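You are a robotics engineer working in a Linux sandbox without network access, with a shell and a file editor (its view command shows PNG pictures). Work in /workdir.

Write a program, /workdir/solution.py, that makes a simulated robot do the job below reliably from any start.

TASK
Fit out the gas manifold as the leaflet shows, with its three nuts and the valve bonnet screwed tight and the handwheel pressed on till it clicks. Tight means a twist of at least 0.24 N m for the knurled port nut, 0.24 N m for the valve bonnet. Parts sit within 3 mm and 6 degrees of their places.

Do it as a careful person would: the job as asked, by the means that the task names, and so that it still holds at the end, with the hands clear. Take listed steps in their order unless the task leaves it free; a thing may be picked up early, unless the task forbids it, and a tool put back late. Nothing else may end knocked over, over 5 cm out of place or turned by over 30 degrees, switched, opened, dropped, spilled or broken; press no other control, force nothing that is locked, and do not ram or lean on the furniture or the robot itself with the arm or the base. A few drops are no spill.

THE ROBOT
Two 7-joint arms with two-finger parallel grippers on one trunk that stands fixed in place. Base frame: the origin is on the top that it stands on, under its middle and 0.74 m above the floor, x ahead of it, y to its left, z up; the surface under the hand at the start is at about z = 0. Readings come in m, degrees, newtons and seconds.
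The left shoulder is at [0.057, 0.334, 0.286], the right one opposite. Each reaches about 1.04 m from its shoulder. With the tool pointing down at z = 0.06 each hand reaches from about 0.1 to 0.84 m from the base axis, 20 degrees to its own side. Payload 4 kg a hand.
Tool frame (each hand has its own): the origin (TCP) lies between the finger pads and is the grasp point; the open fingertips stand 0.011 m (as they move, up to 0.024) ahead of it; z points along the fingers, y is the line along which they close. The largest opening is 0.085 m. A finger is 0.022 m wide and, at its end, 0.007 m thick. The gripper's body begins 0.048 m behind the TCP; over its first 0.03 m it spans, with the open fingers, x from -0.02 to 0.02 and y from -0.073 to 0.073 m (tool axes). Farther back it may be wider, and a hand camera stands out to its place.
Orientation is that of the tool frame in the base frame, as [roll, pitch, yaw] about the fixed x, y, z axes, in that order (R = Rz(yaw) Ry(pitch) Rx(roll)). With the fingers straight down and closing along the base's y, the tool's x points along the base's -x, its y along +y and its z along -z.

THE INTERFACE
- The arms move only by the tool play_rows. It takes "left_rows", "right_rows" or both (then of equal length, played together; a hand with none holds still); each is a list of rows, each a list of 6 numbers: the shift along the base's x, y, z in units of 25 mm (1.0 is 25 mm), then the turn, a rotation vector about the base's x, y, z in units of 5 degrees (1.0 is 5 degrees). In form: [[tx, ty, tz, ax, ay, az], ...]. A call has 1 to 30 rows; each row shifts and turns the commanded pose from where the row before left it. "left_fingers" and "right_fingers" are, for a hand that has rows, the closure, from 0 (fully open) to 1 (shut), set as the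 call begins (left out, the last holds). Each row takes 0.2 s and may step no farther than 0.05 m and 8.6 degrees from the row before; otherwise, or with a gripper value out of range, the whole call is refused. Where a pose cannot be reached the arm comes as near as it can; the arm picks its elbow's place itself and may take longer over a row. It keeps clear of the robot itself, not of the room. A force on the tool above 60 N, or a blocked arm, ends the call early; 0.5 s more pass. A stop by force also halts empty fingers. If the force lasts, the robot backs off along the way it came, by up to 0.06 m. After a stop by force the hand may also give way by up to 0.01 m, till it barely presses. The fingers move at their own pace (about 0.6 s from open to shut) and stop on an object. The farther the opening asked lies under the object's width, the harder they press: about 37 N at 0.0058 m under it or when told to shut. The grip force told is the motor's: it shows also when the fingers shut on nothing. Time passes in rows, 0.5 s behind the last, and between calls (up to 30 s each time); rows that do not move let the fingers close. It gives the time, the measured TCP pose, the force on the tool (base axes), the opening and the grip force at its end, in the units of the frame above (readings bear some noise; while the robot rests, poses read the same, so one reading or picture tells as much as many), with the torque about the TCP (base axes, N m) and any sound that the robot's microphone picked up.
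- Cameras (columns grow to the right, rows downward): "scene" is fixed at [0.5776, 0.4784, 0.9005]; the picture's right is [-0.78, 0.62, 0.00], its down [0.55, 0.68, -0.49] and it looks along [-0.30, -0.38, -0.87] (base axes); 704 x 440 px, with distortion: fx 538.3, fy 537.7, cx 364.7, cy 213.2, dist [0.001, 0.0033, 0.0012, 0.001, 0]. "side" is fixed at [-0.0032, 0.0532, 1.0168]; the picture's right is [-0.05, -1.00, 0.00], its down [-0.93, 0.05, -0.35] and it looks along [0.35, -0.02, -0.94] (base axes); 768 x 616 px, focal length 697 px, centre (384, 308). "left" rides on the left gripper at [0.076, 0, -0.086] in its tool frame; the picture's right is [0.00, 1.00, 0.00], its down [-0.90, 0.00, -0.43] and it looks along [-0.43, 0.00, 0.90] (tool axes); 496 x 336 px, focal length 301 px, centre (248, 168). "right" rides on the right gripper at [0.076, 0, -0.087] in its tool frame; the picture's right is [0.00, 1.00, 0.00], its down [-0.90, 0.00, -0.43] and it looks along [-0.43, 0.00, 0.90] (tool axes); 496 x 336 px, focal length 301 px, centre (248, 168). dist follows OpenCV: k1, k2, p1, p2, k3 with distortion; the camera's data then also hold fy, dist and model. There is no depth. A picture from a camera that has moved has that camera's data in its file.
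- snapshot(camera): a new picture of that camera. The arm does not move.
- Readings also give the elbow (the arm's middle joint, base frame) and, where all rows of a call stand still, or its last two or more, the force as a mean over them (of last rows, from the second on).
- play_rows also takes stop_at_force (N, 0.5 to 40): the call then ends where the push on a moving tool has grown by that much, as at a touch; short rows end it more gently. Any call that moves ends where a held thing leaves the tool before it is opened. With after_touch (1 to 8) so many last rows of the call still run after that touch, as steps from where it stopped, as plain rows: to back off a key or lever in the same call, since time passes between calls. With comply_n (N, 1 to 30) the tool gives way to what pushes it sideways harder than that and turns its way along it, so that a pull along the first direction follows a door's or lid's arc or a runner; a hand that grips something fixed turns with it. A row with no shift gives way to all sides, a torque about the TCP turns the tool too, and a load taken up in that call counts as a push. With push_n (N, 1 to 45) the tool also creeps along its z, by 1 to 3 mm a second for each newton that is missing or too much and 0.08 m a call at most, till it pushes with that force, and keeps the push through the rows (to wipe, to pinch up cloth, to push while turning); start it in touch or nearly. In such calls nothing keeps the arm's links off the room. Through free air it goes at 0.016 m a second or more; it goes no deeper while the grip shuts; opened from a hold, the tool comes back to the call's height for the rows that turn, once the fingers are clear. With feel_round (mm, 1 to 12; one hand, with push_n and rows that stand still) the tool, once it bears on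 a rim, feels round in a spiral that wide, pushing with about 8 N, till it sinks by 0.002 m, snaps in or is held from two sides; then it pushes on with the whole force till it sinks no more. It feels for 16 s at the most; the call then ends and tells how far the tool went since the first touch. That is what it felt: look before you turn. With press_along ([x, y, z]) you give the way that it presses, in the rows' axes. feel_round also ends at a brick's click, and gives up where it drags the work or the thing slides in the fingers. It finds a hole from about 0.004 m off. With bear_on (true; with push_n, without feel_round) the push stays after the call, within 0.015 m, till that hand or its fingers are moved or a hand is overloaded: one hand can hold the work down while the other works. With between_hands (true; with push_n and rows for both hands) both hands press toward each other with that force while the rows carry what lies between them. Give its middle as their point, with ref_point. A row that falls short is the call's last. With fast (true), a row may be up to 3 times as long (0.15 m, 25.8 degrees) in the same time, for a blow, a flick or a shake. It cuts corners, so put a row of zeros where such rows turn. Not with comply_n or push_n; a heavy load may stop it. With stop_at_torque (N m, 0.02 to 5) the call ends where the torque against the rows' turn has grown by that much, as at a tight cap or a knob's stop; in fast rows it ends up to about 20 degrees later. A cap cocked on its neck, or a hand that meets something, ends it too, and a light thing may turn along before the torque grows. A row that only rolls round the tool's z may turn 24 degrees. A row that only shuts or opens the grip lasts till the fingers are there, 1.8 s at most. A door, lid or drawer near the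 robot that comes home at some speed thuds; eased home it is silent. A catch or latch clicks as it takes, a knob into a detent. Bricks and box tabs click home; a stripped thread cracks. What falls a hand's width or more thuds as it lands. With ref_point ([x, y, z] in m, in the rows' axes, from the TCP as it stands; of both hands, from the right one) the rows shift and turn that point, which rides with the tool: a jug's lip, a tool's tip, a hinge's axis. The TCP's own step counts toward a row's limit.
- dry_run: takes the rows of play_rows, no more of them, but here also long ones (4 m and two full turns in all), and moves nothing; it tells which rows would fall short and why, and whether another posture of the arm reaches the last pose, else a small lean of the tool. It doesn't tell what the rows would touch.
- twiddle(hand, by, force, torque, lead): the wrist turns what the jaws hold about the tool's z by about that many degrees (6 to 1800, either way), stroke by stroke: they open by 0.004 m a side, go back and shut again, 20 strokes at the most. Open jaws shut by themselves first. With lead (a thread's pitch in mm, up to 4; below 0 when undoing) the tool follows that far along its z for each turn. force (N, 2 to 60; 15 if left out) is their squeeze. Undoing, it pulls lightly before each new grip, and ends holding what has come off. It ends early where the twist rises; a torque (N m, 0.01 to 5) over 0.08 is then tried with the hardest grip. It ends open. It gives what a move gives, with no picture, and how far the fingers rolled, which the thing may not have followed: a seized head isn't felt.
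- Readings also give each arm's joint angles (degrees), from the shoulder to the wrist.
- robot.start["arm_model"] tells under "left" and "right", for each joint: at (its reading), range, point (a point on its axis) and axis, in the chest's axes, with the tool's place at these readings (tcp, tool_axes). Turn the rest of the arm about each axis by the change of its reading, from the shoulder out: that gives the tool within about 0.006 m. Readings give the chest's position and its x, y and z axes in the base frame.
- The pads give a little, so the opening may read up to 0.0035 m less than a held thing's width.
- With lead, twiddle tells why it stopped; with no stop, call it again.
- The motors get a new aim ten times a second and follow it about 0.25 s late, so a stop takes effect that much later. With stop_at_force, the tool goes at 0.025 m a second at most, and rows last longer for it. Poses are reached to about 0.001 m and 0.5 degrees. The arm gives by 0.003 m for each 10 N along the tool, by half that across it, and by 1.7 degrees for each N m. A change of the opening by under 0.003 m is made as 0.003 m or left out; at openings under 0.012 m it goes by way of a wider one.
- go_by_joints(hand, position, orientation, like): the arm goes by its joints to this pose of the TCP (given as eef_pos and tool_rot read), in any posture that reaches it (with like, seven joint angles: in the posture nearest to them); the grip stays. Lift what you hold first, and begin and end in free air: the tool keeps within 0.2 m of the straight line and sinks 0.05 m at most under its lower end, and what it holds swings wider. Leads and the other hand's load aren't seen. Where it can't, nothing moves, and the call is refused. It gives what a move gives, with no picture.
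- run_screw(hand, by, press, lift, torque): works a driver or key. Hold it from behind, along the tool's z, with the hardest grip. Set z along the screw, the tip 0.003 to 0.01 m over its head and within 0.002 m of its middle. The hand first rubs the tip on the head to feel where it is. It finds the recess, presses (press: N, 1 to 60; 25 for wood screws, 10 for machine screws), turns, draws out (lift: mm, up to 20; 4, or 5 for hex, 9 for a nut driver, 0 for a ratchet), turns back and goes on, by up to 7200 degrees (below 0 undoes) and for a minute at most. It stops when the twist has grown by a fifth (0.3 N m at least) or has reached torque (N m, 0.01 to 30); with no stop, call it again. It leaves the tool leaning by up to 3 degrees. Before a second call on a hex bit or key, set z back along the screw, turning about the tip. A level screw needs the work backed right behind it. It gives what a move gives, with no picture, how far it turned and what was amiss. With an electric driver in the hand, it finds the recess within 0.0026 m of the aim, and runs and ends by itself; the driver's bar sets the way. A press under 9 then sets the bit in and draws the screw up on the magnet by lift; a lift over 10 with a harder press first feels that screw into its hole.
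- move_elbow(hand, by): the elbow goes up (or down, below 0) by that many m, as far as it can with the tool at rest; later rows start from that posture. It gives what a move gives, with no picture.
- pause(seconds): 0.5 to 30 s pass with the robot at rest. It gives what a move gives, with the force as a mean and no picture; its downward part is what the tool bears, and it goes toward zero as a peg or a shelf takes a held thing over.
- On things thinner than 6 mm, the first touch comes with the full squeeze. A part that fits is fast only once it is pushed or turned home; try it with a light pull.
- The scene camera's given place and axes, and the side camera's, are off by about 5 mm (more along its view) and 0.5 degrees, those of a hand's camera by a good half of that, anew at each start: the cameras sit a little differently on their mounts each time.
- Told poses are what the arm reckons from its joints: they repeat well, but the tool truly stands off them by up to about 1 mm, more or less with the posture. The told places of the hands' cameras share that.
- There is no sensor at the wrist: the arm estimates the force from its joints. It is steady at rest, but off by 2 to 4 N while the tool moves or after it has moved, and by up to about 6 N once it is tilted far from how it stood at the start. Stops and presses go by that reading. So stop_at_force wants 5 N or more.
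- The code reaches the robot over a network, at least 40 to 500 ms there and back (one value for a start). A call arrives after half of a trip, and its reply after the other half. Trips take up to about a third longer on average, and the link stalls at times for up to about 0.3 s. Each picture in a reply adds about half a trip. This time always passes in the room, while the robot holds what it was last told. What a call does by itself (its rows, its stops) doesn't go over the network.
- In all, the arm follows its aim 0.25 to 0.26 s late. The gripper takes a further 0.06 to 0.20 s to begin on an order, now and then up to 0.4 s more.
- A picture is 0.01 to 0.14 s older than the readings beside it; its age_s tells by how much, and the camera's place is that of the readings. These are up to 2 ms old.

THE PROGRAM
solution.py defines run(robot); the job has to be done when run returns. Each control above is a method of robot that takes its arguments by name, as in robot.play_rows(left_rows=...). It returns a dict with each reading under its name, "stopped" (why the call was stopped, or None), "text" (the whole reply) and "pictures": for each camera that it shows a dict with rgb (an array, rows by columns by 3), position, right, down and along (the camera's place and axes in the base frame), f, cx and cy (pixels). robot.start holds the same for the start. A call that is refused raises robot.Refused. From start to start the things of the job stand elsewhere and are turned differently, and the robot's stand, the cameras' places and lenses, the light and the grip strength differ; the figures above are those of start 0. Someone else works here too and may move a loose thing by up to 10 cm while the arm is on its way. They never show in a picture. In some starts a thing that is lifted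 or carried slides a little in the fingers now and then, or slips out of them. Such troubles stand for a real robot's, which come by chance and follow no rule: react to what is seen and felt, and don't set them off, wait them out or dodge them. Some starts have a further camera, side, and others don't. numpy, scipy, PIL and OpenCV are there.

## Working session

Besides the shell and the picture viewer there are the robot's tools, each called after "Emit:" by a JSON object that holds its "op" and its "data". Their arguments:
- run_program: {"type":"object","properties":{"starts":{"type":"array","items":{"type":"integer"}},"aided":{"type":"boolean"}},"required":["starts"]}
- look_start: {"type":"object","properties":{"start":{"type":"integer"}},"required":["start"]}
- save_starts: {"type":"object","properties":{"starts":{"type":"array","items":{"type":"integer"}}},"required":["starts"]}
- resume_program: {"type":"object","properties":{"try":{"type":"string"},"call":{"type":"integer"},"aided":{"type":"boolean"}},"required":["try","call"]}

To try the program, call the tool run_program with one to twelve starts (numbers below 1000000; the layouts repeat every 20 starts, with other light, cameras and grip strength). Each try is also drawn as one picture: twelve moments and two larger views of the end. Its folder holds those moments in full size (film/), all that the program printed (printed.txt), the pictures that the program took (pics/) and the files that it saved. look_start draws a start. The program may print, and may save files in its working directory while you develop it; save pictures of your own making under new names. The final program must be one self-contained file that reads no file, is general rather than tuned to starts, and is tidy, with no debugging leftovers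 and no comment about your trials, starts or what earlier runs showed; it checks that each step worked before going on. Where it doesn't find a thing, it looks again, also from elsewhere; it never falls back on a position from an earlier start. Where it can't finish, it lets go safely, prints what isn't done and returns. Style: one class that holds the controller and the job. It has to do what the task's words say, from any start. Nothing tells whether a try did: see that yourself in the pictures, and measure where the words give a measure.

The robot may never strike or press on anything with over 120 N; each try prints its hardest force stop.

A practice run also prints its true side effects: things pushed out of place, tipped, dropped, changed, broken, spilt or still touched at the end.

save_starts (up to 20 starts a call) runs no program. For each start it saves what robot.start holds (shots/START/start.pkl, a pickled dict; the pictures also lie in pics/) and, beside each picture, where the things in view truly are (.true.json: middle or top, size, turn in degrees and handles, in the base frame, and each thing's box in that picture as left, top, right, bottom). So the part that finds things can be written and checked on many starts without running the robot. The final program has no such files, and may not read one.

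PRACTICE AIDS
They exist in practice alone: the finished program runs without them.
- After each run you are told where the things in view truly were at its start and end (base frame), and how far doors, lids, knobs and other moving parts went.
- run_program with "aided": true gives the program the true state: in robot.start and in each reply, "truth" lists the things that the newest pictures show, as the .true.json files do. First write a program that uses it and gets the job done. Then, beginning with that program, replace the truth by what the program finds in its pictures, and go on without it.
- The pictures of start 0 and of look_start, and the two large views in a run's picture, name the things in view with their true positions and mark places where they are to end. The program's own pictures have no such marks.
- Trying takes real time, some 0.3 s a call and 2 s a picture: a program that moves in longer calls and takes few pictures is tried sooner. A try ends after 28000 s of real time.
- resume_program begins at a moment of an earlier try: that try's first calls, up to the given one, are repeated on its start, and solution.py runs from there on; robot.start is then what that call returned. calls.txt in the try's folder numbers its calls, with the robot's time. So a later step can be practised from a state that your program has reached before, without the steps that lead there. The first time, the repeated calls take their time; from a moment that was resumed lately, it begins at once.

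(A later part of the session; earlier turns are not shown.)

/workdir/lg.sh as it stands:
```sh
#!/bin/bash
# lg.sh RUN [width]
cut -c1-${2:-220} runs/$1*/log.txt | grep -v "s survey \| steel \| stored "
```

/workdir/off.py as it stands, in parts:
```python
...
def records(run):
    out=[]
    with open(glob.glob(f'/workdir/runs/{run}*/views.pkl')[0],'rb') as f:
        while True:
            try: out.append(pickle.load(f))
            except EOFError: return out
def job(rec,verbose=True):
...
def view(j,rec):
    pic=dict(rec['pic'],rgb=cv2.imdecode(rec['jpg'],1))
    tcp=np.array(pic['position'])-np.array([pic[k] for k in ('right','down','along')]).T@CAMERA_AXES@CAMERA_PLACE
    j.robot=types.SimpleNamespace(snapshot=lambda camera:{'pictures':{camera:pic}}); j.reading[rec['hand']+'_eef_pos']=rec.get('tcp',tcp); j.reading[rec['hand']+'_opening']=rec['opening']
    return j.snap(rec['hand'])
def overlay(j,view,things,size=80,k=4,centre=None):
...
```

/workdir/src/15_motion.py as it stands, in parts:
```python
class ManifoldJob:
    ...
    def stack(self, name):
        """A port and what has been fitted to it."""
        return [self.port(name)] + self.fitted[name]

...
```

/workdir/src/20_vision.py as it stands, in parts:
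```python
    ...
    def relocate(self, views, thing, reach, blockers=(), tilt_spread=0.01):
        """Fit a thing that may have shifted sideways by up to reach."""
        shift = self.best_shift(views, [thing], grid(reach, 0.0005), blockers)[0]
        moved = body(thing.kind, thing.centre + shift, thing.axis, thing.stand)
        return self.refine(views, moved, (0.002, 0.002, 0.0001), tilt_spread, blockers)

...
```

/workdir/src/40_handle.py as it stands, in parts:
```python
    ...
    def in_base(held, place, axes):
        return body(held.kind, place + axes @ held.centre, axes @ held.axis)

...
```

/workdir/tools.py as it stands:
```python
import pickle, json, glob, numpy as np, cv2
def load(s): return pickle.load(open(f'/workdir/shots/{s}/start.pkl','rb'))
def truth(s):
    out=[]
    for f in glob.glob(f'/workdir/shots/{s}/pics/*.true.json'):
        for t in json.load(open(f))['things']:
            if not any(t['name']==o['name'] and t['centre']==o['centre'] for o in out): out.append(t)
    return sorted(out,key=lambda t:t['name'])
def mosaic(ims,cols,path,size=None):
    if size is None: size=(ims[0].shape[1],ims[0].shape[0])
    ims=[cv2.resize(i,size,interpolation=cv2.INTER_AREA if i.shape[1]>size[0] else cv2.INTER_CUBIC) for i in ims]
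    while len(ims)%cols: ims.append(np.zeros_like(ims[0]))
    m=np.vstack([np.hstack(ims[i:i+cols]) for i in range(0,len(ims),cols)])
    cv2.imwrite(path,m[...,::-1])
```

```bash
cd /workdir && ./lg.sh 016 190 | tail -n +10 | head -190
```

```text
63 p28 114s STEP ('ring', 'GAS')
67 p29 121s inspected ring [0.3595 0.26 0.021 ] 7.5403e-06 [0. 0. 1.] 0.7609 | TRUE [0.36, 0.26, 0.021] tilt 0 err [-0.5 -0. -0. ]
70 p30 124s  last look [ 0.0006 0. -0. ] 0.8023 [ 0.0003 -0.0001 0.0004]
73 p30 130s  gripped 0.0191 [ 0.0003 0.0003 -0.0007]
74 p30 131s  lifted [0.0003 0. 0.0208] | TRUE held [0.0002 0.0001 0.0194] tilt 8 age 0
76 p31 135s  held [0.0003 0.0003 0.0188] [ 0.0155 -0.0009 -0.9999] was [0.0003 0. 0.0208] [0.72, 0.72, 0.71, 0.71, 0.5, 0.5, 0.48, 0.33] | TRUE held [0.0003 0.0002 0.0203] tilt 7 age 0
76 p31 135s  guide port [-0.0001 0.0009 0. ] 0.7055
78 p31 138s  above [0.0001 0.0002 0.0007] | TRUE [0.415, 0.15, 0.103] tilt 7 yaw -101.0 age 0
79 p31 139s  down | TRUE [0.414, 0.15, 0.103] tilt 7 yaw -101.0 age 0
86 p33 146s verify ring GAS [-0.0002 0.001 0.0007] 3.5949 0.6877 | TRUE [0.415, 0.15, 0.094] tilt 0 err [-0.4 0.7 0.7]
86 p33 146s STEP ('ring', 'PROBE')
89 p34 150s inspected ring [0.3595 0.315 0.021 ] 1.7683e-05 [0. 0. 1.] 0.7829 | TRUE [0.36, 0.315, 0.021] tilt 0 err [-0.5 0. -0. ]
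92 p35 153s  last look [0.0002 0.0003 0. ] 0.7991 [-0.0003 -0.0004 0.0005]
95 p35 159s  gripped 0.0195 [-0.0002 -0.0002 0.0003]
96 p35 160s  lifted [-0.0003 0. 0.0217] | TRUE held [ 0.0001 -0.0005 0.0218] tilt 1 age 0
98 p36 165s  held [-0.0002 -0.0001 0.021 ] [ 0.0319 0.0003 -0.9995] was [-0.0003 0. 0.0217] [0.79, 0.79, 0.78, 0.77, 0.77, 0.51, 0.54, 0.24] | TRUE held [-0. -0.0005 0.0214] tilt 2 age 0
98 p36 165s  guide port [-0.0003 0.0008 -0. ] 0.7114
101 p36 169s  above [ 0.0003 -0. 0.0007] | TRUE [0.415, 0.07, 0.104] tilt 2 yaw -119.0 age 0
102 p36 170s  down | TRUE [0.414, 0.07, 0.102] tilt 2 yaw -119.0 age 0
109 p38 177s verify ring PROBE [-0.0005 0.0006 0.0014] 4.9856 0.7505 | TRUE [0.414, 0.07, 0.094] tilt 0 err [0.2 0.3 1.4]
109 p38 177s STEP ('ring', 'BLANK')
112 p39 182s inspected ring [0.3592 0.3695 0.021 ] 1.0101e-05 [0. 0. 1.] 0.7659 | TRUE [0.36, 0.37, 0.021] tilt 0 err [-0.8 -0.5 -0. ]
115 p40 185s  last look [ 0.0001 0.0005 -0. ] 0.7955 [ 0. -0.0005 0.0006]
118 p40 190s  gripped 0.0187 [ 0.0002 0.0002 -0.0001]
119 p40 191s  lifted [0.0002 0. 0.0214] | TRUE held [ 0.0002 -0.0005 0.0193] tilt 4 age 0
121 p41 196s  held [ 0.0003 -0.0003 0.0188] [ 0.0329 -0.0005 -0.9995] was [0.0002 0. 0.0214] [0.78, 0.78, 0.78, 0.78, 0.77, 0.5, 0.66, 0.29] | TRUE held [ 0.0002 -0.0005 0.0202] tilt 4 age 0
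121 p41 196s  guide port [0. 0.0003 0. ] 0.6508
123 p41 200s  above [0.0003 0.0004 0.0011] | TRUE [0.415, -0.01, 0.103] tilt 4 yaw -145.0 age 0
127 p41 203s  down | TRUE [0.415, -0.01, 0.103] tilt 4 yaw -145.0 age 0
134 p43 211s verify ring BLANK [-0. 0.0008 0.0013] 2.5941 0.7273 | TRUE [0.415, -0.01, 0.094] tilt 0 err [-0.4 0.5 1.3]
134 p43 211s STEP ('ferrule', 'GAS')
141 p46 221s  resolve ferrule [(2, 0.67), (2, 0.67), (2, 0.68), (2, 0.67), (2, 0.68), (2, 0.67), (2, 0.67)]
141 p46 221s inspected ferrule [0.1718 0.1467 0.0069] 5.5659e-05 [ 0. -0. 1.] 0.5859 | TRUE [0.172, 0.146, 0.007] tilt 0 err [-0.2 0.7 -0.1]
141 p46 221s set upright left [ 0.1753 0.1457 0.0272 165. -10. ] 0.0195 -10 0.3751
144 p46 232s  elbow left [0.1169 0.1589 0.6662] [0.1673 0.2071 0.6739] [0.1261, 0.1681, 0.6691] [ 0.0009 -0.001 -0. ]
145 p47 232s  last look [-0.001 -0.0001 0. ] 0.6679 [ 0.0009 -0.001 -0. ]
148 p47 237s  gripped 0.0195 [-0.0002 0.0006 0.0007]
149 p47 239s  lifted [0.0005 0. 0.0212] | TRUE held [0.0013 0.0003 0.0208] tilt 0 age 0
151 p47 242s  elbow left [0.2081 0.174 0.6469] [0.2388 0.2552 0.6595] [0.2201, 0.2069, 0.6551] [-0.0001 0.0009 0.0003]
152 p48 242s  held [0.0002 0.0008 0.0195] [-0.1799 0.0004 -0.9837] was [0.0005 0. 0.0212] [0.64, 0.64, 0.53, 0.54, 0.46, 0.42, 0.31, 0.32] | TRUE held [0.0014 0.0011 0.0206] tilt 1 age 0
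162 p51 259s  resolve ferrule [(1, 0.65), (1, 0.65), (1, 0.65), (1, 0.64), (1, 0.64), (2, 0.64), (1, 0.64)]
162 p51 259s inspected ferrule [0.2949 0.1901 0.017 ] 8.4376e-05 [ 0. -0. 1.] 0.5706 | TRUE [0.295, 0.19, 0.017] tilt 0 err [-0.1 0.1 -0. ]
165 p52 264s  last look [-0.0004 0.0004 -0. ] 0.7277 [-0.0003 0.0003 0.0002]
168 p52 269s  gripped 0.0195 [0.0001 0.0001 0.0002]
169 p52 270s  lifted [0. 0. 0.0227] | TRUE held [ 0.0007 -0.0001 0.0227] tilt 0 age 0
171 p53 273s  held [-0.0002 0. 0.0222] [ 0.0694 -0.0001 -0.9976] was [0. 0. 0.0227] [0.67, 0.67, 0.69, 0.51, 0.36, 0.44, 0.36, 0.33] | TRUE held [ 0.0009 -0.0006 0.0223] tilt 0 age 0
171 p53 273s  guide port [-0.001 -0.0001 -0. ] 0.6697
175 p53 278s  above [-0.0002 -0.0004 -0.0007] | TRUE [0.415, 0.149, 0.107] tilt 4 yaw 92.0 age 0
176 p53 280s  down 0.0004 [-0.5, 4.2, 4.9] | TRUE [0.415, 0.15, 0.103] tilt 4 yaw 92.0 age 0
183 p55 287s verify ferrule GAS [0.0005 0. 0.0011] 3.5749 0.6130 | TRUE [0.415, 0.15, 0.103] tilt 0 err [ 0.3 -0.3 1.1]
183 p55 287s STEP ('ferrule', 'PROBE')
190 p58 296s  resolve ferrule [(1, 0.66), (1, 0.66), (1, 0.66), (1, 0.66), (1, 0.66), (1, 0.66), (1, 0.66)]
190 p58 296s inspected ferrule [0.3164 0.3941 0.017 ] 4.9563e-05 [ 0. -0. 1.] 0.5578 | TRUE [0.317, 0.395, 0.017] tilt 0 err [-0.6 -0.9 -0. ]
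193 p59 301s  last look [-0.0003 -0.0002 -0. ] 0.7188 [ 0.0001 0.0005 -0.0005]
196 p59 307s  gripped 0.0195 [-0.0002 0. -0.0001]
197 p59 308s  lifted [0.0002 0. 0.0224] | TRUE held [ 0.0007 -0.0005 0.0217] tilt 0 age 0
199 p60 313s  held [-0.0001 0.0001 0.0215] [ 0.0673 -0.0002 -0.9977] was [0.0002 0. 0.0224] [0.68, 0.68, 0.69, 0.53, 0.36, 0.45, 0.37, 0.32] | TRUE held [ 0.0008 -0.0011 0.0226] tilt 1 age 0
199 p60 313s  guide port [-0.0013 0.0005 0. ] 0.7384
201 p60 316s  above [-0.0002 0.0003 -0.0003] | TRUE [0.414, 0.07, 0.107] tilt 4 yaw -138.0 age 0
202 p60 317s  down -0.0002 [-0.4, 4.2, 3.1] | TRUE [0.415, 0.07, 0.102] tilt 4 yaw -138.0 age 0
209 p62 324s verify ferrule PROBE [0.0001 0.0002 0.0005] 5.0181 0.6241 | TRUE [0.415, 0.07, 0.103] tilt 0 err [-0.2 -0.1 0.5]
209 p62 324s STEP ('ferrule', 'BLANK')
212 p62 333s  elbow left [0.1441 0.233 0.6872] [0.1196 0.3373 0.7025] [0.1311, 0.279, 0.6969] [ 0.0001 0.0011 -0.0001]
217 p64 340s  elbow left [0.2301 0.326 0.6712] [0.1899 0.3954 0.6809] [0.22, 0.3418, 0.675] [-0.0001 0.0003 0.0004]
218 p65 340s  resolve ferrule [(1, 0.61), (1, 0.61), (1, 0.61), (0, 0.62), (1, 0.61), (16, 0.48), (14, 0.48)]
218 p65 340s inspected ferrule [0.2328 0.3971 0.0169] 6.0370e-06 [-0. -0. 1.] 0.5847 | TRUE [0.234, 0.398, 0.017] tilt 0 err [-1.2 -0.9 -0.1]
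218 p65 340s set upright left [ 0.2357 0.4022 0.0387 240. -15. ] 0.0195 -15 0.9159
221 p66 346s  last look [ 0. -0.0011 0. ] 0.5740 [ 0.0012 0.0005 -0.0009]
224 p66 352s  gripped 0.0195 [-0.0006 -0.0001 -0.0002]
225 p66 354s  lifted [0.0004 0. 0.0223] | TRUE held [0.0025 0.0008 0.021 ] tilt 0 age 0
227 p67 356s  held [0.0004 0.0008 0.022 ] [-0.2604 0.0003 -0.9655] was [0.0004 0. 0.0223] [0.69, 0.69, 0.53, 0.51, 0.46, 0.44, 0.31, 0.26] | TRUE held [0.0024 0.0011 0.0212] tilt 1 age 0
237 p70 374s  resolve ferrule [(1, 0.64), (1, 0.64), (1, 0.65), (1, 0.65), (1, 0.64), (1, 0.64), (1, 0.65)]
237 p70 374s inspected ferrule [0.297 0.2295 0.0169] 1.9839e-05 [-0. -0. 1.] 0.6128 | TRUE [0.297, 0.229, 0.017] tilt 0 err [ 0. 0.5 -0.1]
240 p71 379s  last look [-0.0007 0.0001 -0. ] 0.7324 [-0.0005 0. -0. ]
243 p71 385s  gripped 0.0195 [-0.0003 -0.0006 0.0004]
244 p71 386s  lifted [-0.0002 0. 0.0229] | TRUE held [ 0.001 -0.0007 0.0226] tilt 0 age 0
246 p72 390s  held [-0.0003 0.0002 0.0223] [ 0.0615 0.0007 -0.9981] was [-0.0002 0. 0.0229] [0.69, 0.69, 0.7, 0.54, 0.37, 0.51, 0.37, 0.35] | TRUE held [0.0009 0.0002 0.0227] tilt 0 age 0
246 p72 390s  guide port [-0.0008 0.0009 -0. ] 0.6493
250 p72 395s  above [ 0.0009 0.0002 -0.0002] | TRUE [0.415, -0.01, 0.107] tilt 3 yaw -49.0 age 0
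251 p72 397s  down -0.0003 [-0.1, 1.6, 4.2] | TRUE [0.415, -0.01, 0.102] tilt 3 yaw -49.0 age 0
258 p74 404s verify ferrule BLANK [0.0009 0.0004 0.0003] 1.7889 0.6013 | TRUE [0.415, -0.01, 0.103] tilt 0 err [0.5 0. 0.3]
258 p74 404s STEP ('copper pipe', 'GAS')
261 p75 408s inspected copper pipe [0.4591 0.268 0.0489] 0.0001 [-0. -0. 1.] 0.5729 | TRUE [0.46, 0.268, 0.049] tilt 0 err [-0.9 -0. -0.1]
264 p76 411s  last look [-0.0002 -0. -0. ] 0.6030 [ 0.0002 -0.0004 -0.0005]
267 p76 416s  gripped 0.0121 [ 0.0004 -0.0004 -0.0002]
268 p76 417s  lifted [-0.0006 0. 0.0365] | TRUE held [ 0.0007 -0.0009 0.0367] tilt 0 age 0
270 p77 420s  held [-0.001 -0.0002 0.0366] [-0.0012 0.0027 -1. ] was [-0.0006 0. 0.0365] [0.58, 0.58, 0.58, 0.41, 0.38, 0.34, 0.21, 0.33] | TRUE held [ 0.0011 -0.0003 0.036 ] tilt 0 age 0
270 p77 420s  guide ferrule [ 0.0005 -0.0001 0. ] 0.6041
273 p77 424s  above [-0.0002 -0.0005 -0.0005] | TRUE [0.416, 0.148, 0.152] tilt 0 yaw -105.0 age 0
   [274 play_rows] stopped in row 10 (left hand): the force on the tool changed by as much as was asked; the commanded pose now lies on the row's line, as far along as the tool got []
274 p77 427s  play short left [ 0.4156 0.1483 0.1461 135.0003 0. ] [0.4165 0.1486 0.1693] stopped in row 10 (left hand): the force on the tool changed by as much as was asked; the commanded 
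274 p77 427s  down 0.0216 [-0.9, 2.6, 1.1] | TRUE [0.417, 0.149, 0.133] tilt 2 yaw -105.0 age 0
275 p77 445s  feel None time: 445.4
left_eef_pos: [0.4154, 0.1482, 0.1465]
left_tool_rot: [-179.7, -0.1, -44.7]
left_wrist_force: [-0.1, 4.7, 6.4]
left_mean force: [-1.07, 3.16, 7.17]
left_torque: [-0.17, -0.11, 0.2]
left_opening: 0.0121
left_grip_force: 36.5
left_joint angles: [15.4, 24.9, -15.9, 109.0, 9.3, 47.2, 8.6]
left_elbow: [0.2301, 0.289, 0.668]
right_eef_pos: [0.3894, -0.3996, 0.2091]
right_tool_rot: [179.8, -0
276 p77 446s  felt -0.0012 | TRUE [0.416, 0.149, 0.111] tilt 3 yaw -105.0 age 0
283 p79 454s verify copper pipe GAS [-0.0004 0.0006 -0.0001] 0.8457 0.5660 | TRUE [0.415, 0.15, 0.111] tilt 0 err [-0.6 0.3 -0.1]
283 p79 454s STEP ('ceramic tube', 'PROBE')
286 p80 457s inspected ceramic tube [0.4588 0.3717 0.049 ] 0.0002 [ 0. -0. 1.] 0.3823 | TRUE [0.46, 0.372, 0.049] tilt 0 err [-1.2 -0.3 -0. ]
289 p81 461s  last look [-0.0006 0.0001 0. ] 0.3023 [ 0.0001 -0.0003 -0.0004]
292 p81 466s  gripped 0.0121 [ 0.0001 0.0005 -0.0001]
293 p81 467s  lifted [0. 0. 0.0365] | TRUE held [ 0.0014 -0.0005 0.0364] tilt 0 age 0
295 p82 472s  held [0.0001 0. 0.0371] [-0.0098 -0.0009 -1. ] was [0. 0. 0.0365] [0.3, 0.3, 0.21, 0.23, 0.16, 0.21, 0.11, 0.25] | TRUE held [ 0.0016 -0.0003 0.0356] tilt 0 age 0
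295 p82 472s  guide ferrule [ 0.0001 -0.0001 0. ] 0.5936
299 p82 477s  above [-0.001 -0.0002 0.0005] | TRUE [0.415, 0.068, 0.154] tilt 0 yaw -130.0 age 0
300 p82 480s  down -0.0006 [-0.4, 4.7, 4.3] | TRUE [0.415, 0.069, 0.111] tilt 0 yaw -130.0 age 0
307 p84 487s verify ceramic tube PROBE [-0. 0.0002 0.0014] 0.7762 0.5453 | TRUE [0.415, 0.07, 0.111] tilt 0 err [-0.3 -0.1 1.4]
307 p84 487s STEP ('blanking rod', 'BLANK')
310 p85 492s inspected blanking rod [0.4594 0.3195 0.0489] 0.0002 [0. 0. 1.] 0.4345 | TRUE [0.46, 0.32, 0.049] tilt 0 err [-0.6 -0.5 -0.1]
313 p86 495s  last look [-0.0006 -0.0001 -0. ] 0.4002 [-0.0005 -0.0001 0.0001]
316 p86 501s  gripped 0.0121 [0.0003 0.0007 0.0003]
317 p86 502s  lifted [-0. 0. 0.037] | TRUE held [0.0008 0.0004 0.0365] tilt 0 age 0
319 p87 507s  held [-0.0003 0.0003 0.0367] [ 0.0086 0.0015 -1. ] was [-0. 0. 0.037] [0.5, 0.5, 0.4, 0.29, 0.22, 0.23, 0.25, 0.23] | TRUE held [ 0.0007 -0.0002 0.0371] tilt 0 age 0
319 p87 507s  guide ferrule [0.0009 0.0002 0. ] 0.5652
320 p87 509s  above [ 0. 0.0003 -0.0002] | TRUE [0.417, -0.011, 0.152] tilt 0 yaw -130.0 age 0
   [321 play_rows] stopped in row 9 (left hand): the force on the tool changed by as much as was asked; the commanded pose now lies on the row's line, as far along as the tool got []
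321 p87 512s  play short left [ 0.416 -0.0105 0.1459 119.9 0. ] [ 0.4155 -0.0103 0.1693] stopped in row 9 (left hand): the force on the tool changed by as much as was asked; the commanded po
321 p87 512s  down 0.0216 [-0.2, 1.4, 1.2] | TRUE [0.416, -0.011, 0.132] tilt 0 yaw -130.0 age 0
   [322 play_rows] stopped in row 3 (left hand): it sank and bears again, or is held from two sides; the commanded pose is now the measured one []
322 p87 515s  feel stopped in row 3 (left hand): it sank and bears again, or is held from two sides; the commanded pose is now the measured one time: 515.2
left_eef_pos: [0.4155, -0.0104, 0.1483]
left_tool_rot: [180.0, 0.7, -60.0]
left_wrist_force: [-0.7, 2.0, 1.1]
left_mean force: [-1.84, 2.97, 5.1]
left_torque: [-0.29, -0.13, 0.35]
left_opening: 0.0121
left_grip_force: 31.7
left_joint angles: [29.7, 36.4, -22.5, 89.5, 15.7, 58.0, 3.2]
left_elbow: [0.2781, 0.2121, 0.6259]
right_eef_pos: [0.3894, -0.3996, 0.2091]
right_tool_rot: [179.8, -
323 p87 516s  felt 0.0005 | TRUE [0.416, -0.01, 0.111] tilt 1 yaw -130.0 age 0
330 p89 524s verify blanking rod BLANK [0.0009 0.0004 0.0003] 0.9198 0.6485 | TRUE [0.415, -0.01, 0.111] tilt 0 err [0.5 0.1 0.3]
330 p89 524s STEP ('nut', 'GAS')
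337 p92 535s  resolve nut [(3, 0.63), (6, 0.6), (7, 0.58), (4, 0.64), (4, 0.57), (4, 0.51), (3, 0.54)]
337 p92 535s inspected nut [0.2499 0.0974 0.0223] 0.0001 [-0. -0. 1.] 0.5603 | TRUE [0.25, 0.097, 0.022] tilt 0 err [-0.1 0.4 0.3]
340 p92 542s  elbow left [0.2279 0.253 0.6642] [0.1621 0.2049 0.6746] [0.2069, 0.2391, 0.67] [ 0.0001 0.0002 -0.0002]
341 p93 542s  last look [0.0001 0.0003 0. ] 0.5716 [ 0.0001 0.0002 -0.0002]
344 p93 548s  gripped 0.0355 [-0.0005 0.0001 0.0002]
345 p93 549s  lifted [0. 0. 0.0155] | TRUE held [ 0.0004 -0.0006 0.0158] tilt 0 age 0
347 p94 553s  held [0. 0.0001 0.0138] [ 0.0236 0.0015 -0.9997] was [0. 0. 0.0155] [0.59, 0.59, 0.39, 0.35, 0.32, 0.33, 0.33, 0.32] | TRUE held [ 0.0004 -0.0008 0.0147] tilt 0 age 0
347 p94 553s  guide copper pipe [-0.0007 0.0011 -0. ] 0.5410
348 p94 556s  above [ 0.0002 0.0001 -0.0001] | TRUE [0.415, 0.15, 0.164] tilt 0 yaw 100.0 age 0
   [349 play_rows] stopped in row 22 (left hand): the force on the tool changed by as much as was asked; the commanded pose now lies on the row's line, as far along as the tool got []
349 p94 561s  play short left [ 0.4143 0.1506 0.1184 104.9998 0. ] [0.414 0.1504 0.1217] stopped in row 22 (left hand): the force on the tool changed by as much as was asked; the commanded p
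349 p94 561s  down 0.0013 [-0.3, 2.2, 1.8] | TRUE [0.415, 0.15, 0.106] tilt 0 yaw 100.0 age 0
355 p94 629s  twiddle None 720.0 [0.4138 0.1501 0.1118] 35.1 | TRUE [0.415, 0.15, 0.103] tilt 0 yaw 99.0 age 0
   [356 twiddle] the twist at the wrist rose to the torque asked for []
356 p94 669s  twiddle the twist at the wrist rose to the torque asked for 363.0 [0.4138 0.1506 0.1101] 45.8 | TRUE [0.415, 0.15, 0.102] tilt 0 yaw 81.0 age 0
370 p94 684s  tighten [0.7, 0.55, 0.77, 0.57, 0.46, 0.78, 0.54, 0.59] 0.29 0.1 | TRUE [0.415, 0.15, 0.102] tilt 0 yaw 79.0 age 0
384 p94 700s  tighten [0.55, 0.81, 0.6, 0.73, 0.53, 0.78, 0.68, 0.43] 0.36 0.16 | TRUE [0.415, 0.15, 0.102] tilt 0 yaw 78.0 age 0
398 p94 715s  tighten [0.73, 0.56, 0.6, 0.76, 0.57, 0.56, 0.52, 0.74] 0.34 0.09 | TRUE [0.415, 0.15, 0.102] tilt 0 yaw 76.0 age 0
412 p94 730s  tighten [0.47, 0.71, 0.66, 0.59, 0.61, 0.33, 0.57, 0.61] 0.28 0.19 | TRUE [0.415, 0.15, 0.102] tilt 0 yaw 75.0 age 0
413 p94 732s TROUBLE the nut does not get tight
416 p94 736s  elbow left [0.2819 0.3773 0.64 ] [0.2023 0.2579 0.6754] [0.2282, 0.3031, 0.6709] [ 0.0001 -0.0001 -0.0004]
   [418 twiddle] the twist at the wrist rose to the torque asked for []
418 p94 751s  twiddle the twist at the wrist rose to the torque asked for 1.0 [0.4148 0.1501 0.1141] 144.2 | TRUE [0.415, 0.15, 0.102] tilt 0 yaw 75.0 age 0
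432 p94 767s  tighten [0.56, 0.53, 0.51, 0.47, 0.44, 0.6, 0.56, 0.61] 0.26 0.14 | TRUE [0.415, 0.15, 0.102] tilt 0 yaw 74.0 age 0
446 p94 783s  tighten [0.7, 0.54, 0.76, 0.64, 0.55, 0.61, 0.62, 0.67] 0.59 0.05 | TRUE [0.415, 0.15, 0.102] tilt 0 yaw 73.0 age 0
452 p96 791s verify nut GAS [ 0. 0.001 -0.0004] 2.1818 0.6881 | TRUE [0.415, 0.15, 0.102] tilt 0 err [-0.1 0.7 -0.4]
452 p96 791s STEP ('nut', 'PROBE')
460 p99 802s  resolve nut [(16, 0.73), (16, 0.74), (16, 0.73), (164, 0.47), (17, 0.73), (169, 0.34), (108, 0.36)]
460 p99 802s inspected nut [ 0.186 -0.2672 0.0173] 16.0489 [-0.2762 -0.0119 0.961 ] 0.7371 | TRUE [0.186, -0.267, 0.017] tilt 17 err [ 0. -0.2 0.3]
460 p99 802s set upright right [ 0.1929 -0.2669 0.0319 -177.5293 -25. ] 0.0355 -40 1.3124
463 p99 813s  elbow right [ 0.2311 -0.157 0.629 ] [ 0.2563 -0.2817 0.6551] [0.244, -0.227, 0.65] [ 0.0012 0.001 -0.0005]
464 p100 813s  last look [ 0.0003 0.0004 -0. ] 0.6658 [ 0.0012 0.001 -0.0005]
467 p100 818s  gripped 0.0359 [-0.0011 -0.0002 0.0005]
468 p100 820s  lifted [0.0011 0. 0.0161] | TRUE held [ 0.0012 -0.0003 0.0168] tilt 17 age 0
470 p101 823s  held [ 0.0012 -0.0002 0.0148] [-0.6597 0.0006 -0.7515] was [0.0011 0. 0.0161] [0.68, 0.68, 0.52, 0.63, 0.39, 0.38, 0.33, 0.31] | TRUE held [0.0016 0.0001 0.0165] tilt 2 age 0
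480 p104 839s  resolve nut [(1, 0.73), (2, 0.63), (0, 0.74), (1, 0.73), (1, 0.73), (1, 0.73), (1, 0.74)]
480 p104 839s inspected nut [ 0.2543 -0.1698 0.0223] 0.0001 [ 0. -0. 1.] 0.6882 | TRUE [0.255, -0.17, 0.022] tilt 0 err [-0.7 0.2 0.3]
484 p104 853s  elbow left [0.2458 0.0848 0.573 ] [0.1656 0.0584 0.5896] [0.198, 0.0701, 0.5859] [-0.0005 -0.0003 -0.001 ]
485 p105 853s  last look [0.0009 0.0003 0. ] 0.6887 [-0.0005 -0.0003 -0.001 ]
488 p105 859s  gripped 0.0359 [-0.0002 0.0002 0.0002]
489 p105 860s  lifted [-0.0002 0. 0.0155] | TRUE held [ 0.0003 -0.0006 0.0163] tilt 0 age 0
491 p106 865s  held [-0. 0.0001 0.015 ] [ 0.0248 0.0005 -0.9997] was [-0.0002 0. 0.0155] [0.6, 0.6, 0.42, 0.59, 0.29, 0.32, 0.27, 0.28] | TRUE held [ 0.0002 -0.0002 0.0152] tilt 0 age 0
491 p106 865s  guide ceramic tube [0.0002 0.0003 0. ] 0.6392
495 p106 870s  above [-0.001 -0.0005 0.0003] | TRUE [0.413, 0.069, 0.165] tilt 0 yaw -165.0 age 0
   [496 play_rows] stopped in row 22 (left hand): the force on the tool changed by as much as was asked; the commanded pose now lies on the row's line, as far along as the tool got []
496 p106 876s  play short left [0.4136 0.0695 0.1192 0.2002 0. ] [0.4151 0.0706 0.1216] stopped in row 22 (left hand): the force on the tool changed by as much as was asked; the commanded po
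496 p106 876s  down 9.8934e-05 [-1.1, 2.5, 1.7] | TRUE [0.415, 0.07, 0.106] tilt 0 yaw -165.0 age 0
```

```bash
cd /workdir && ./lg.sh 016 190 | tail -n +200 | grep -v "^left_\|^right_\|play short\|play_rows\]" | head -120; ls runs/016_start0; ls -l --time-style=full-iso runs/016_start0/pics | awk '{print $7,$9}' | grep png | sed -n '1~12p'; head -5 runs/016_start0/calls.txt; ls -ld --time-style=full-iso runs/*
```

```text
502 p106 943s  twiddle None 720.0 [0.4143 0.0704 0.111 ] 112.5 | TRUE [0.415, 0.07, 0.103] tilt 0 yaw -165.0 age 0
   [503 twiddle] the twist at the wrist rose to the torque asked for []
503 p106 984s  twiddle the twist at the wrist rose to the torque asked for 366.0 [0.4142 0.0705 0.1098] 74.9 | TRUE [0.415, 0.07, 0.102] tilt 0 yaw 179.0 age 0
517 p106 999s  tighten [0.68, 0.62, 0.5, 0.69, 0.45, 0.65, 0.55, 0.62] 0.54 -0.01 | TRUE [0.415, 0.07, 0.102] tilt 0 yaw 173.0 age 0
521 p106 1005s  elbow left [0.2958 0.32 0.6341] [0.218 0.2242 0.6614] [0.248, 0.2662, 0.6568] [0.0001 0.0006 0.0005]
524 p108 1008s verify nut PROBE [-0.0002 0.0008 0.0009] 1.2684 0.6781 | TRUE [0.415, 0.07, 0.102] tilt 0 err [-0.5 0.4 0.9]
524 p108 1008s STEP ('nut', 'BLANK')
532 p111 1022s  resolve nut [(1, 0.71), (6, 0.63), (1, 0.71), (1, 0.71), (1, 0.7), (9, 0.52), (6, 0.56)]
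532 p111 1022s inspected nut [ 0.2805 -0.3323 0.0223] 0.0001 [ 0. -0. 1.] 0.6650 | TRUE [0.281, -0.332, 0.022] tilt 0 err [-0.5 -0.3 0.3]
532 p111 1022s set upright right [ 0.2819 -0.3326 0.0383 165. -5. ] 0.0355 -5 -0.1499
535 p111 1034s  elbow right [ 0.2081 -0.2359 0.6691] [ 0.1961 -0.3358 0.6841] [0.2011, -0.2821, 0.6799] [ 0.0003 -0.0003 -0.0003]
536 p112 1034s  last look [-0.0003 0.0004 0. ] 0.6622 [ 0.0003 -0.0003 -0.0003]
539 p112 1039s  gripped 0.0359 [-0.0003 0.0003 -0.0002]
540 p112 1040s  lifted [0.0003 0. 0.0159] | TRUE held [ 0.0007 -0.0005 0.0162] tilt 0 age 0
542 p113 1043s  held [ 0.0003 -0.0001 0.0151] [-0.0635 -0.0003 -0.998 ] was [0.0003 0. 0.0159] [0.63, 0.63, 0.47, 0.46, 0.23, 0.36, 0.3, 0.29] | TRUE held [0.0012 0.0001 0.0164] tilt 0 age 0
552 p116 1059s  resolve nut [(1, 0.65), (7, 0.55), (3, 0.53), (4, 0.59), (7, 0.54), (5, 0.57), (2, 0.61)]
552 p116 1059s inspected nut [ 0.3354 -0.2505 0.0221] 0.0001 [-0. -0. 1.] 0.6443 | TRUE [0.335, -0.25, 0.022] tilt 0 err [ 0.4 -0.5 0.1]
555 p117 1065s  last look [-0.0015 -0.0005 -0. ] 0.6633 [-0. -0.0002 -0.0005]
558 p117 1071s  gripped 0.0359 [-0.0003 0.0005 0.0007]
559 p117 1072s  lifted [-0.0001 0. 0.0159] | TRUE held [0.0017 0.0004 0.016 ] tilt 0 age 0
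561 p118 1076s  held [ 0. -0.0001 0.0156] [-0.0261 -0.0001 -0.9997] was [-0.0001 0. 0.0159] [0.65, 0.65, 0.41, 0.64, 0.31, 0.35, 0.26, 0.28] | TRUE held [ 0.0013 -0.0001 0.016 ] tilt 1 age 0
561 p118 1076s  guide blanking rod [ 0.0003 0.0002 -0. ] 0.6939
562 p118 1078s  above [ 0.0003 0.0002 -0.0006] | TRUE [0.416, -0.009, 0.165] tilt 1 yaw -104.0 age 0
563 p118 1083s  down 0.0001 [-1.6, -1.4, -0.1] | TRUE [0.415, -0.01, 0.107] tilt 0 yaw -105.0 age 0
569 p118 1141s  twiddle None 720.0 [ 0.4144 -0.0103 0.111 ] -135.6 | TRUE [0.415, -0.01, 0.103] tilt 0 yaw -110.0 age 0
   [570 twiddle] the twist at the wrist rose to the torque asked for []
570 p118 1182s  twiddle the twist at the wrist rose to the torque asked for 371.0 [ 0.4146 -0.0101 0.1096] -105.6 | TRUE [0.415, -0.01, 0.102] tilt 0 yaw -133.0 age 0
584 p118 1197s  tighten [0.44, 0.48, 0.35, 0.18, 0.42, 0.44, 0.39, 0.09] -0.1 -0.01 | TRUE [0.415, -0.01, 0.102] tilt 0 yaw -138.0 age 0
598 p118 1214s  tighten [0.17, 0.34, 0.36, 0.33, 0.41, 0.22, 0.6, 0.42] -0.03 0.04 | TRUE [0.415, -0.01, 0.102] tilt 0 yaw -140.0 age 0
612 p118 1230s  tighten [0.25, 0.47, 0.4, 0.3, 0.3, 0.47, 0.56, 0.23] 0.18 -0.05 | TRUE [0.415, -0.01, 0.102] tilt 0 yaw -141.0 age 0
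626 p118 1248s  tighten [0.54, 0.17, 0.29, 0.41, 0.16, 0.47, 0.4, 0.67] 0.37 -0.04 | TRUE [0.415, -0.01, 0.102] tilt 0 yaw -143.0 age 0
630 p118 1253s  elbow right [ 0.1661 -0.109 0.6279] [ 0.2209 -0.1767 0.6433] [0.1941, -0.1471, 0.6402] [ 0.0004 -0.0002 -0.0004]
633 p120 1257s verify nut BLANK [ 0.0002 -0.0002 0.0003] 1.9907 0.6872 | TRUE [0.415, -0.01, 0.102] tilt 0 err [-0.2 -0.5 0.3]
633 p120 1257s STEP ('poppet', 'VENT')
640 p123 1268s  resolve poppet [(2, 0.64), (2, 0.64), (2, 0.64), (2, 0.63), (2, 0.64), (2, 0.63), (2, 0.64)]
640 p123 1268s inspected poppet [ 0.3308 -0.3133 0.0234] 0.0001 [0. 0. 1.] 0.5760 | TRUE [0.331, -0.313, 0.024] tilt 0 err [-0.2 -0.3 -0.6]
643 p124 1272s  last look [-0.0004 0.0004 -0. ] 0.6452 [ 0.0001 -0.0001 0.0007]
646 p124 1277s  gripped 0.0137 [ 0. 0.0004 -0.0005]
647 p124 1278s  lifted [0.0002 0. 0.0287] | TRUE held [0.001 0. 0.0289] tilt 0 age 0
649 p125 1282s  held [ 0.0001 -0.0003 0.0261] [-0.023 -0.0004 -0.9997] was [0.0002 0. 0.0287] [0.46, 0.46, 0.46, 0.28, 0.29, 0.23, 0.19, 0.23] | TRUE held [ 0.0002 -0.0002 0.0281] tilt 1 age
649 p125 1282s  guide vent [0.0003 0.0004 0. ] 0.7335
650 p125 1284s  above [-0.0003 -0.0001 0.0002] | TRUE [0.415, -0.09, 0.113] tilt 0 yaw -127.0 age 0
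651 p125 1287s  down 0.0027 [-2.0, -0.4, 1.4] | TRUE [0.415, -0.09, 0.096] tilt 0 yaw -127.0 age 0
658 p127 1295s verify poppet VENT [ 0.0002 -0.0005 -0.0002] 2.1690 0.7463 | TRUE [0.415, -0.09, 0.096] tilt 0 err [-0.3 -0.8 -0.7]
658 p127 1295s STEP ('bonnet', 'VENT')
665 p130 1304s  resolve bonnet [(1, 0.54), (8, 0.36), (1, 0.49), (12, 0.31), (14, 0.32), (9, 0.31), (17, 0.28)]
665 p130 1304s inspected bonnet [ 0.4647 -0.2575 0.0311] 0.0002 [ 0. -0. 1.] 0.5279 | TRUE [0.465, -0.257, 0.031] tilt 0 err [-0.3 -0.5 0.1]
668 p131 1311s  last look [-0. 0.0004 -0. ] 0.5978 [ 0.0005 0. -0.0002]
671 p131 1316s  gripped 0.0355 [-0.0005 -0.0002 0.0007]
672 p131 1318s  lifted [0.0005 0. 0.0079] | TRUE held [0.0008 0. 0.0076] tilt 0 age 0
674 p132 1321s  held [-0.0001 0. 0.0077] [ 0.0243 -0.0011 -0.9997] was [0.0005 0. 0.0079] [0.51, 0.51, 0.44, 0.29, 0.31, 0.25, 0.21, 0.19] | TRUE held [0.0009 0.0003 0.0082] tilt 0 age 0
674 p132 1321s  guide poppet [ 0.0007 -0.0003 0. ] 0.6920
675 p132 1324s  above [-0.0004 0.0001 -0.0003] | TRUE [0.416, -0.09, 0.133] tilt 0 yaw -114.0 age 0
676 p132 1326s  down 0.0004 [-1.0, -0.2, 2.0] | TRUE [0.415, -0.09, 0.115] tilt 0 yaw -114.0 age 0
682 p132 1384s  twiddle None 720.0 [ 0.4145 -0.0903 0.1133] -153.5 | TRUE [0.415, -0.09, 0.112] tilt 0 yaw -114.0 age 0
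   [683 twiddle] the twist at the wrist rose to the torque asked for []
683 p132 1425s  twiddle the twist at the wrist rose to the torque asked for 352.0 [ 0.4148 -0.0902 0.1122] -118.6 | TRUE [0.415, -0.09, 0.11] tilt 0 yaw -130.0 age 0
697 p132 1440s  tighten [0.22, 0.37, 0.26, 0.47, 0.32, 0.19, 0.22, 0.32] -0.13 -0.04 | TRUE [0.415, -0.09, 0.11] tilt 0 yaw -136.0 age 0
711 p132 1456s  tighten [0.35, 0.3, 0.21, 0.46, 0.39, 0.24, 0.32, 0.17] -0.09 -0.04 | TRUE [0.415, -0.09, 0.11] tilt 0 yaw -139.0 age 0
725 p132 1471s  tighten [0.61, 0.37, 0.31, 0.59, 0.44, 0.38, 0.42, 0.34] 0.09 0.01 | TRUE [0.415, -0.09, 0.11] tilt 0 yaw -141.0 age 0
739 p132 1488s  tighten [0.27, 0.49, 0.33, 0.3, 0.35, 0.41, 0.36, 0.44] 0.28 0.13 | TRUE [0.415, -0.09, 0.11] tilt 0 yaw -142.0 age 0
740 p132 1489s TROUBLE the bonnet does not get tight
743 p132 1493s  elbow right [ 0.166 -0.1501 0.651 ] [ 0.2111 -0.2282 0.6653] [0.186, -0.1871, 0.6609] [0.0003 0.0006 0.0002]
   [745 twiddle] the twist at the wrist rose to the torque asked for []
745 p132 1508s  twiddle the twist at the wrist rose to the torque asked for 1.0 [ 0.4151 -0.0894 0.1153] -139.0 | TRUE [0.415, -0.09, 0.11] tilt 0 yaw -142.0 age 0
759 p132 1524s  tighten [0.3, 0.36, 0.44, 0.22, 0.28, 0.52, 0.35, 0.07] -0.25 -0.05 | TRUE [0.415, -0.09, 0.11] tilt 0 yaw -143.0 age 0
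773 p132 1539s  tighten [0.2, 0.27, 0.32, 0.21, 0.43, 0.43, 0.34, 0.16] 0.09 -0.09 | TRUE [0.415, -0.09, 0.11] tilt 0 yaw -144.0 age 0
787 p132 1554s  tighten [0.1, 0.27, 0.28, 0.36, 0.37, 0.46, 0.36, 0.21] 0.16 -0.06 | TRUE [0.415, -0.09, 0.11] tilt 0 yaw -145.0 age 0
801 p132 1569s  tighten [0.1, 0.2, 0.42, 0.38, 0.31, 0.42, 0.44, 0.36] 0.39 0.07 | TRUE [0.415, -0.09, 0.11] tilt 0 yaw -146.0 age 0
807 p134 1575s verify bonnet VENT [ 0.0003 -0.0003 0.0008] 0.6849 0.5998 | TRUE [0.415, -0.09, 0.11] tilt 0 err [-0.2 -0.7 0.8]
807 p134 1575s STEP ('handwheel', 'VENT')
814 p137 1585s  resolve handwheel [(3, 0.61), (3, 0.61), (3, 0.61), (3, 0.61), (3, 0.62), (3, 0.61), (177, 0.37)]
814 p137 1585s inspected handwheel [ 0.3777 -0.3253 0.0192] 0.0001 [-0. -0. 1.] 0.5649 | TRUE [0.378, -0.325, 0.019] tilt 0 err [-0.3 -0.3 0.2]
817 p138 1592s  last look [ 0.0007 0.0003 -0. ] 0.6283 [ 0.0013 -0.0002 0.0009]
820 p138 1597s  gripped 0.0421 [-0.0005 -0.0002 0.0002]
821 p138 1598s  lifted [-0.0001 0. 0.0177] | TRUE held [-0.0007 -0.0008 0.0176] tilt 0 age 0
823 p139 1603s  held [-0.0016 -0. 0.02 ] [ 0.3768 0. -0.9263] was [-0.0001 0. 0.0177] [0.48, 0.48, 0.53, 0.42, 0.55, 0.29, 0.48, 0.17] | TRUE held [-0.001 -0.0008 0.018 ] tilt 1 age 0
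823 p139 1603s  guide bonnet [-0. 0. 0.] 0.6172
826 p139 1607s  above [ 0.0004 0.0001 -0.0004] | TRUE [0.415, -0.09, 0.145] tilt 21 yaw 47.0 age 0
827 p139 1608s  down 0.0118 [-0.6, -0.7, 0.4] | TRUE [0.415, -0.09, 0.142] tilt 21 yaw 47.0 age 0
829 p139 1618s  feel stopped in row 3 (right hand): it sank and bears again, or is held from two sides; the commanded pose is now the measured one time: 1617.6
836 p141 1627s verify handwheel VENT [ 0.0002 0.0001 -0.0004] 2.4883 0.7047 | TRUE [0.415, -0.09, 0.128] tilt 0 err [-0.3 -0.2 -0.4]
838 p141 1636s END cpu 62.9625
calls.txt
film
film.png
log.txt
pics
printed.txt
solution.py
states.pkl
views.pkl
00:00:00.000000000 000_left.png
00:00:00.000000000 028_right.png
00:00:00.000000000 061_left.png
00:00:00.000000000 107_left.png
00:00:00.000000000 166_left.png
00:00:00.000000000 221_left.png
00:00:00.000000000 271_left.png
00:00:00.000000000 329_left.png
00:00:00.000000000 384_left.png
00:00:00.000000000 535_left.png
00:00:00.000000000 609_right.png
00:00:00.000000000 720_right.png
00:00:00.000000000 897_right.png
1 4.0 s go_by_joints
2 6.3 s go_by_joints
3 10.3 s play_rows
4 10.4 s snapshot
5 13.0 s play_rows
drwxr-xr-x 3 agent agent 4096 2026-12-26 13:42:46.080175080 +0000 runs/002_start7
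drwxr-xr-x 4 agent agent 4096 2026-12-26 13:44:42.940179351 +0000 runs/003_start0
drwxr-xr-x 4 agent agent 4096 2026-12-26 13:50:54.240192922 +0000 runs/004_start0
drwxr-xr-x 4 agent agent 4096 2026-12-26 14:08:34.604231677 +0000 runs/005_start0
drwxr-xr-x 4 agent agent 4096 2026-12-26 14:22:14.864261657 +0000 runs/006_start0
drwxr-xr-x 4 agent agent 4096 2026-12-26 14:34:23.944288304 +0000 runs/007_start0
drwxr-xr-x 4 agent agent 4096 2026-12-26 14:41:56.100304830 +0000 runs/008_start1
drwxr-xr-x 4 agent agent 4096 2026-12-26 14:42:07.112305233 +0000 runs/008_start7
drwxr-xr-x 4 agent agent 4096 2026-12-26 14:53:33.524330321 +0000 runs/009_start0
drwxr-xr-x 4 agent agent 4096 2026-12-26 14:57:47.476339602 +0000 runs/010_start0
drwxr-xr-x 4 agent agent 4096 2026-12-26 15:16:25.420380462 +0000 runs/011_start0
drwxr-xr-x 4 agent agent 4096 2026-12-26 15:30:01.924410305 +0000 runs/012_start0
drwxr-xr-x 4 agent agent 4096 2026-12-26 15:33:53.648418774 +0000 runs/013_start0
drwxr-xr-x 4 agent agent 4096 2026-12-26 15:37:33.172426798 +0000 runs/014_start0
drwxr-xr-x 4 agent agent 4096 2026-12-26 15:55:40.416466535 +0000 runs/015_start0
drwxr-xr-x 4 agent agent 4096 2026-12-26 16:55:54.192598616 +0000 runs/016_start0
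```

View /workdir/runs/016_start0/film.png

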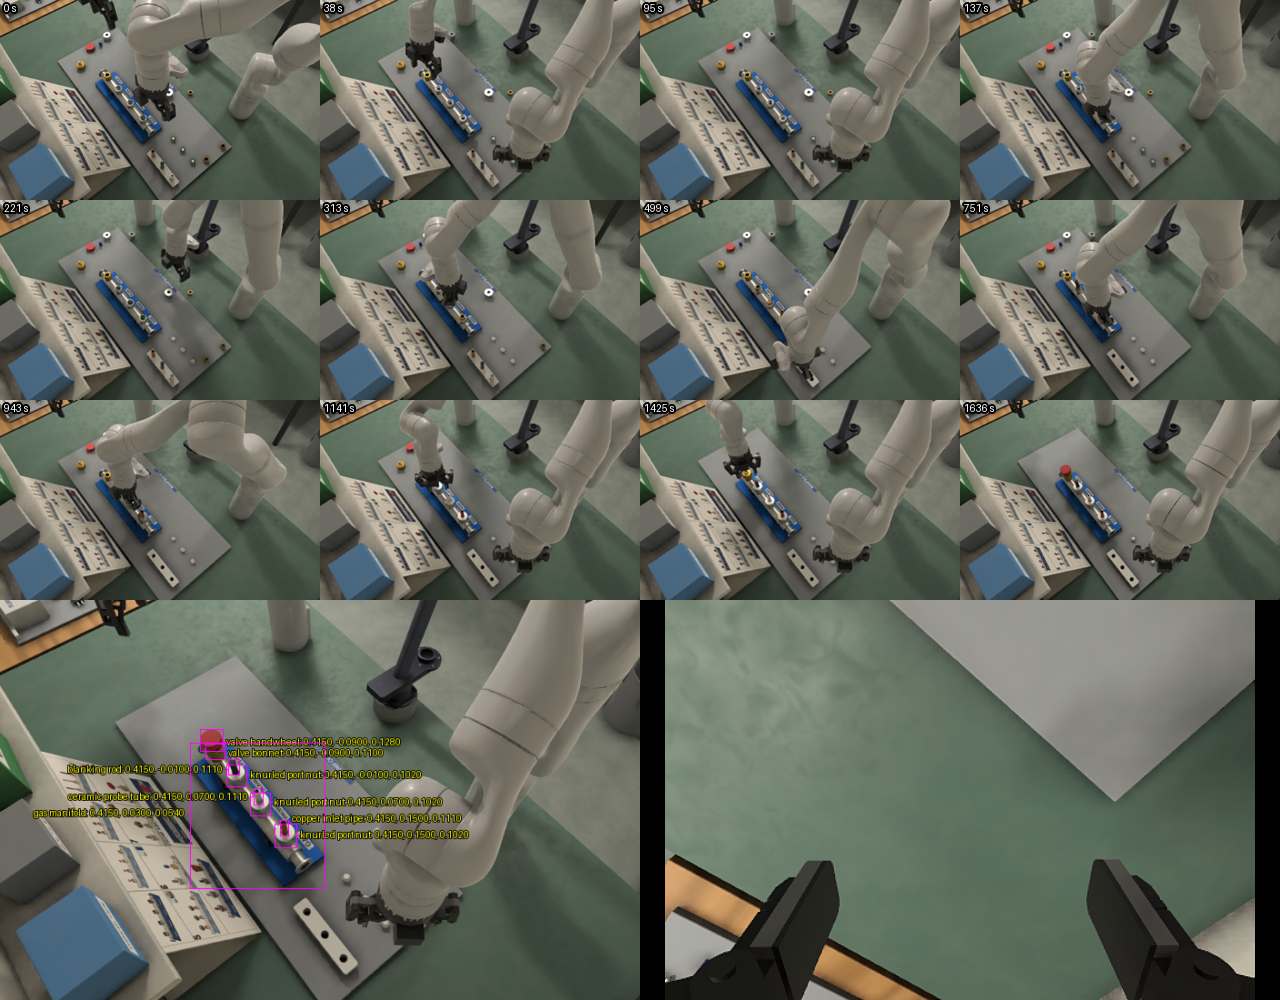

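```bash
cd /workdir && cat > t3.py <<'E'
from off import *
R=records('016'); ims=[]
for p,port in ((77,'GAS'),(82,'PROBE'),(87,'BLANK')):
    r=R[p-1]; j=job(r); v=view(j,r); P,ring,F=j.stack(port)
    h=j.in_base(j.held['left'],v.tcp,v.tool)
    f=j.relocate([v],F,0.002,[P,ring,h]); q=j.relocate([v],P,0.002,[F,h]); print((f.centre-F.centre)@v.tool*1000,f.score,(q.centre-P.centre)@v.tool*1000,q.score)
    ims.append(overlay(j,v,[f,q],70,5))
r=R[138]; j=job(r); v=view(j,r); h=j.in_base(j.held['right'],v.tcp,v.tool); ims.append(overlay(j,v,[h],140,2.5))
for p in (77,82,53):
    r=R[p-1]; j=job(r); v=view(j,r); h=j.in_base(j.held['left'],v.tcp,v.tool); s=175 if p>60 else 70; ims.append(overlay(j,v,[h],s,350/s))
r=R[137]; j=job(r); v=view(j,r); ims.append(overlay(j,v,[t for t in j.loose if t.kind=='handwheel'],140,2.5))
mosaic(ims,4,'tmp/a.png')
E
python t3.py
```

```text
[ 0.4173 -0.2883 -0.003 ] 0.6015990153297769 [-1.3695  0.4869 -0.0031] 0.6986782493672103
[ 0.1801 -0.0602 -0.0057] 0.5880931182676198 [-1.5699  0.5646 -0.0015] 0.7855814097646625
[ 0.248  -0.8626 -0.0051] 0.5712605964795318 [-0.2321  0.7404 -0.    ] 0.6342797086244604
```

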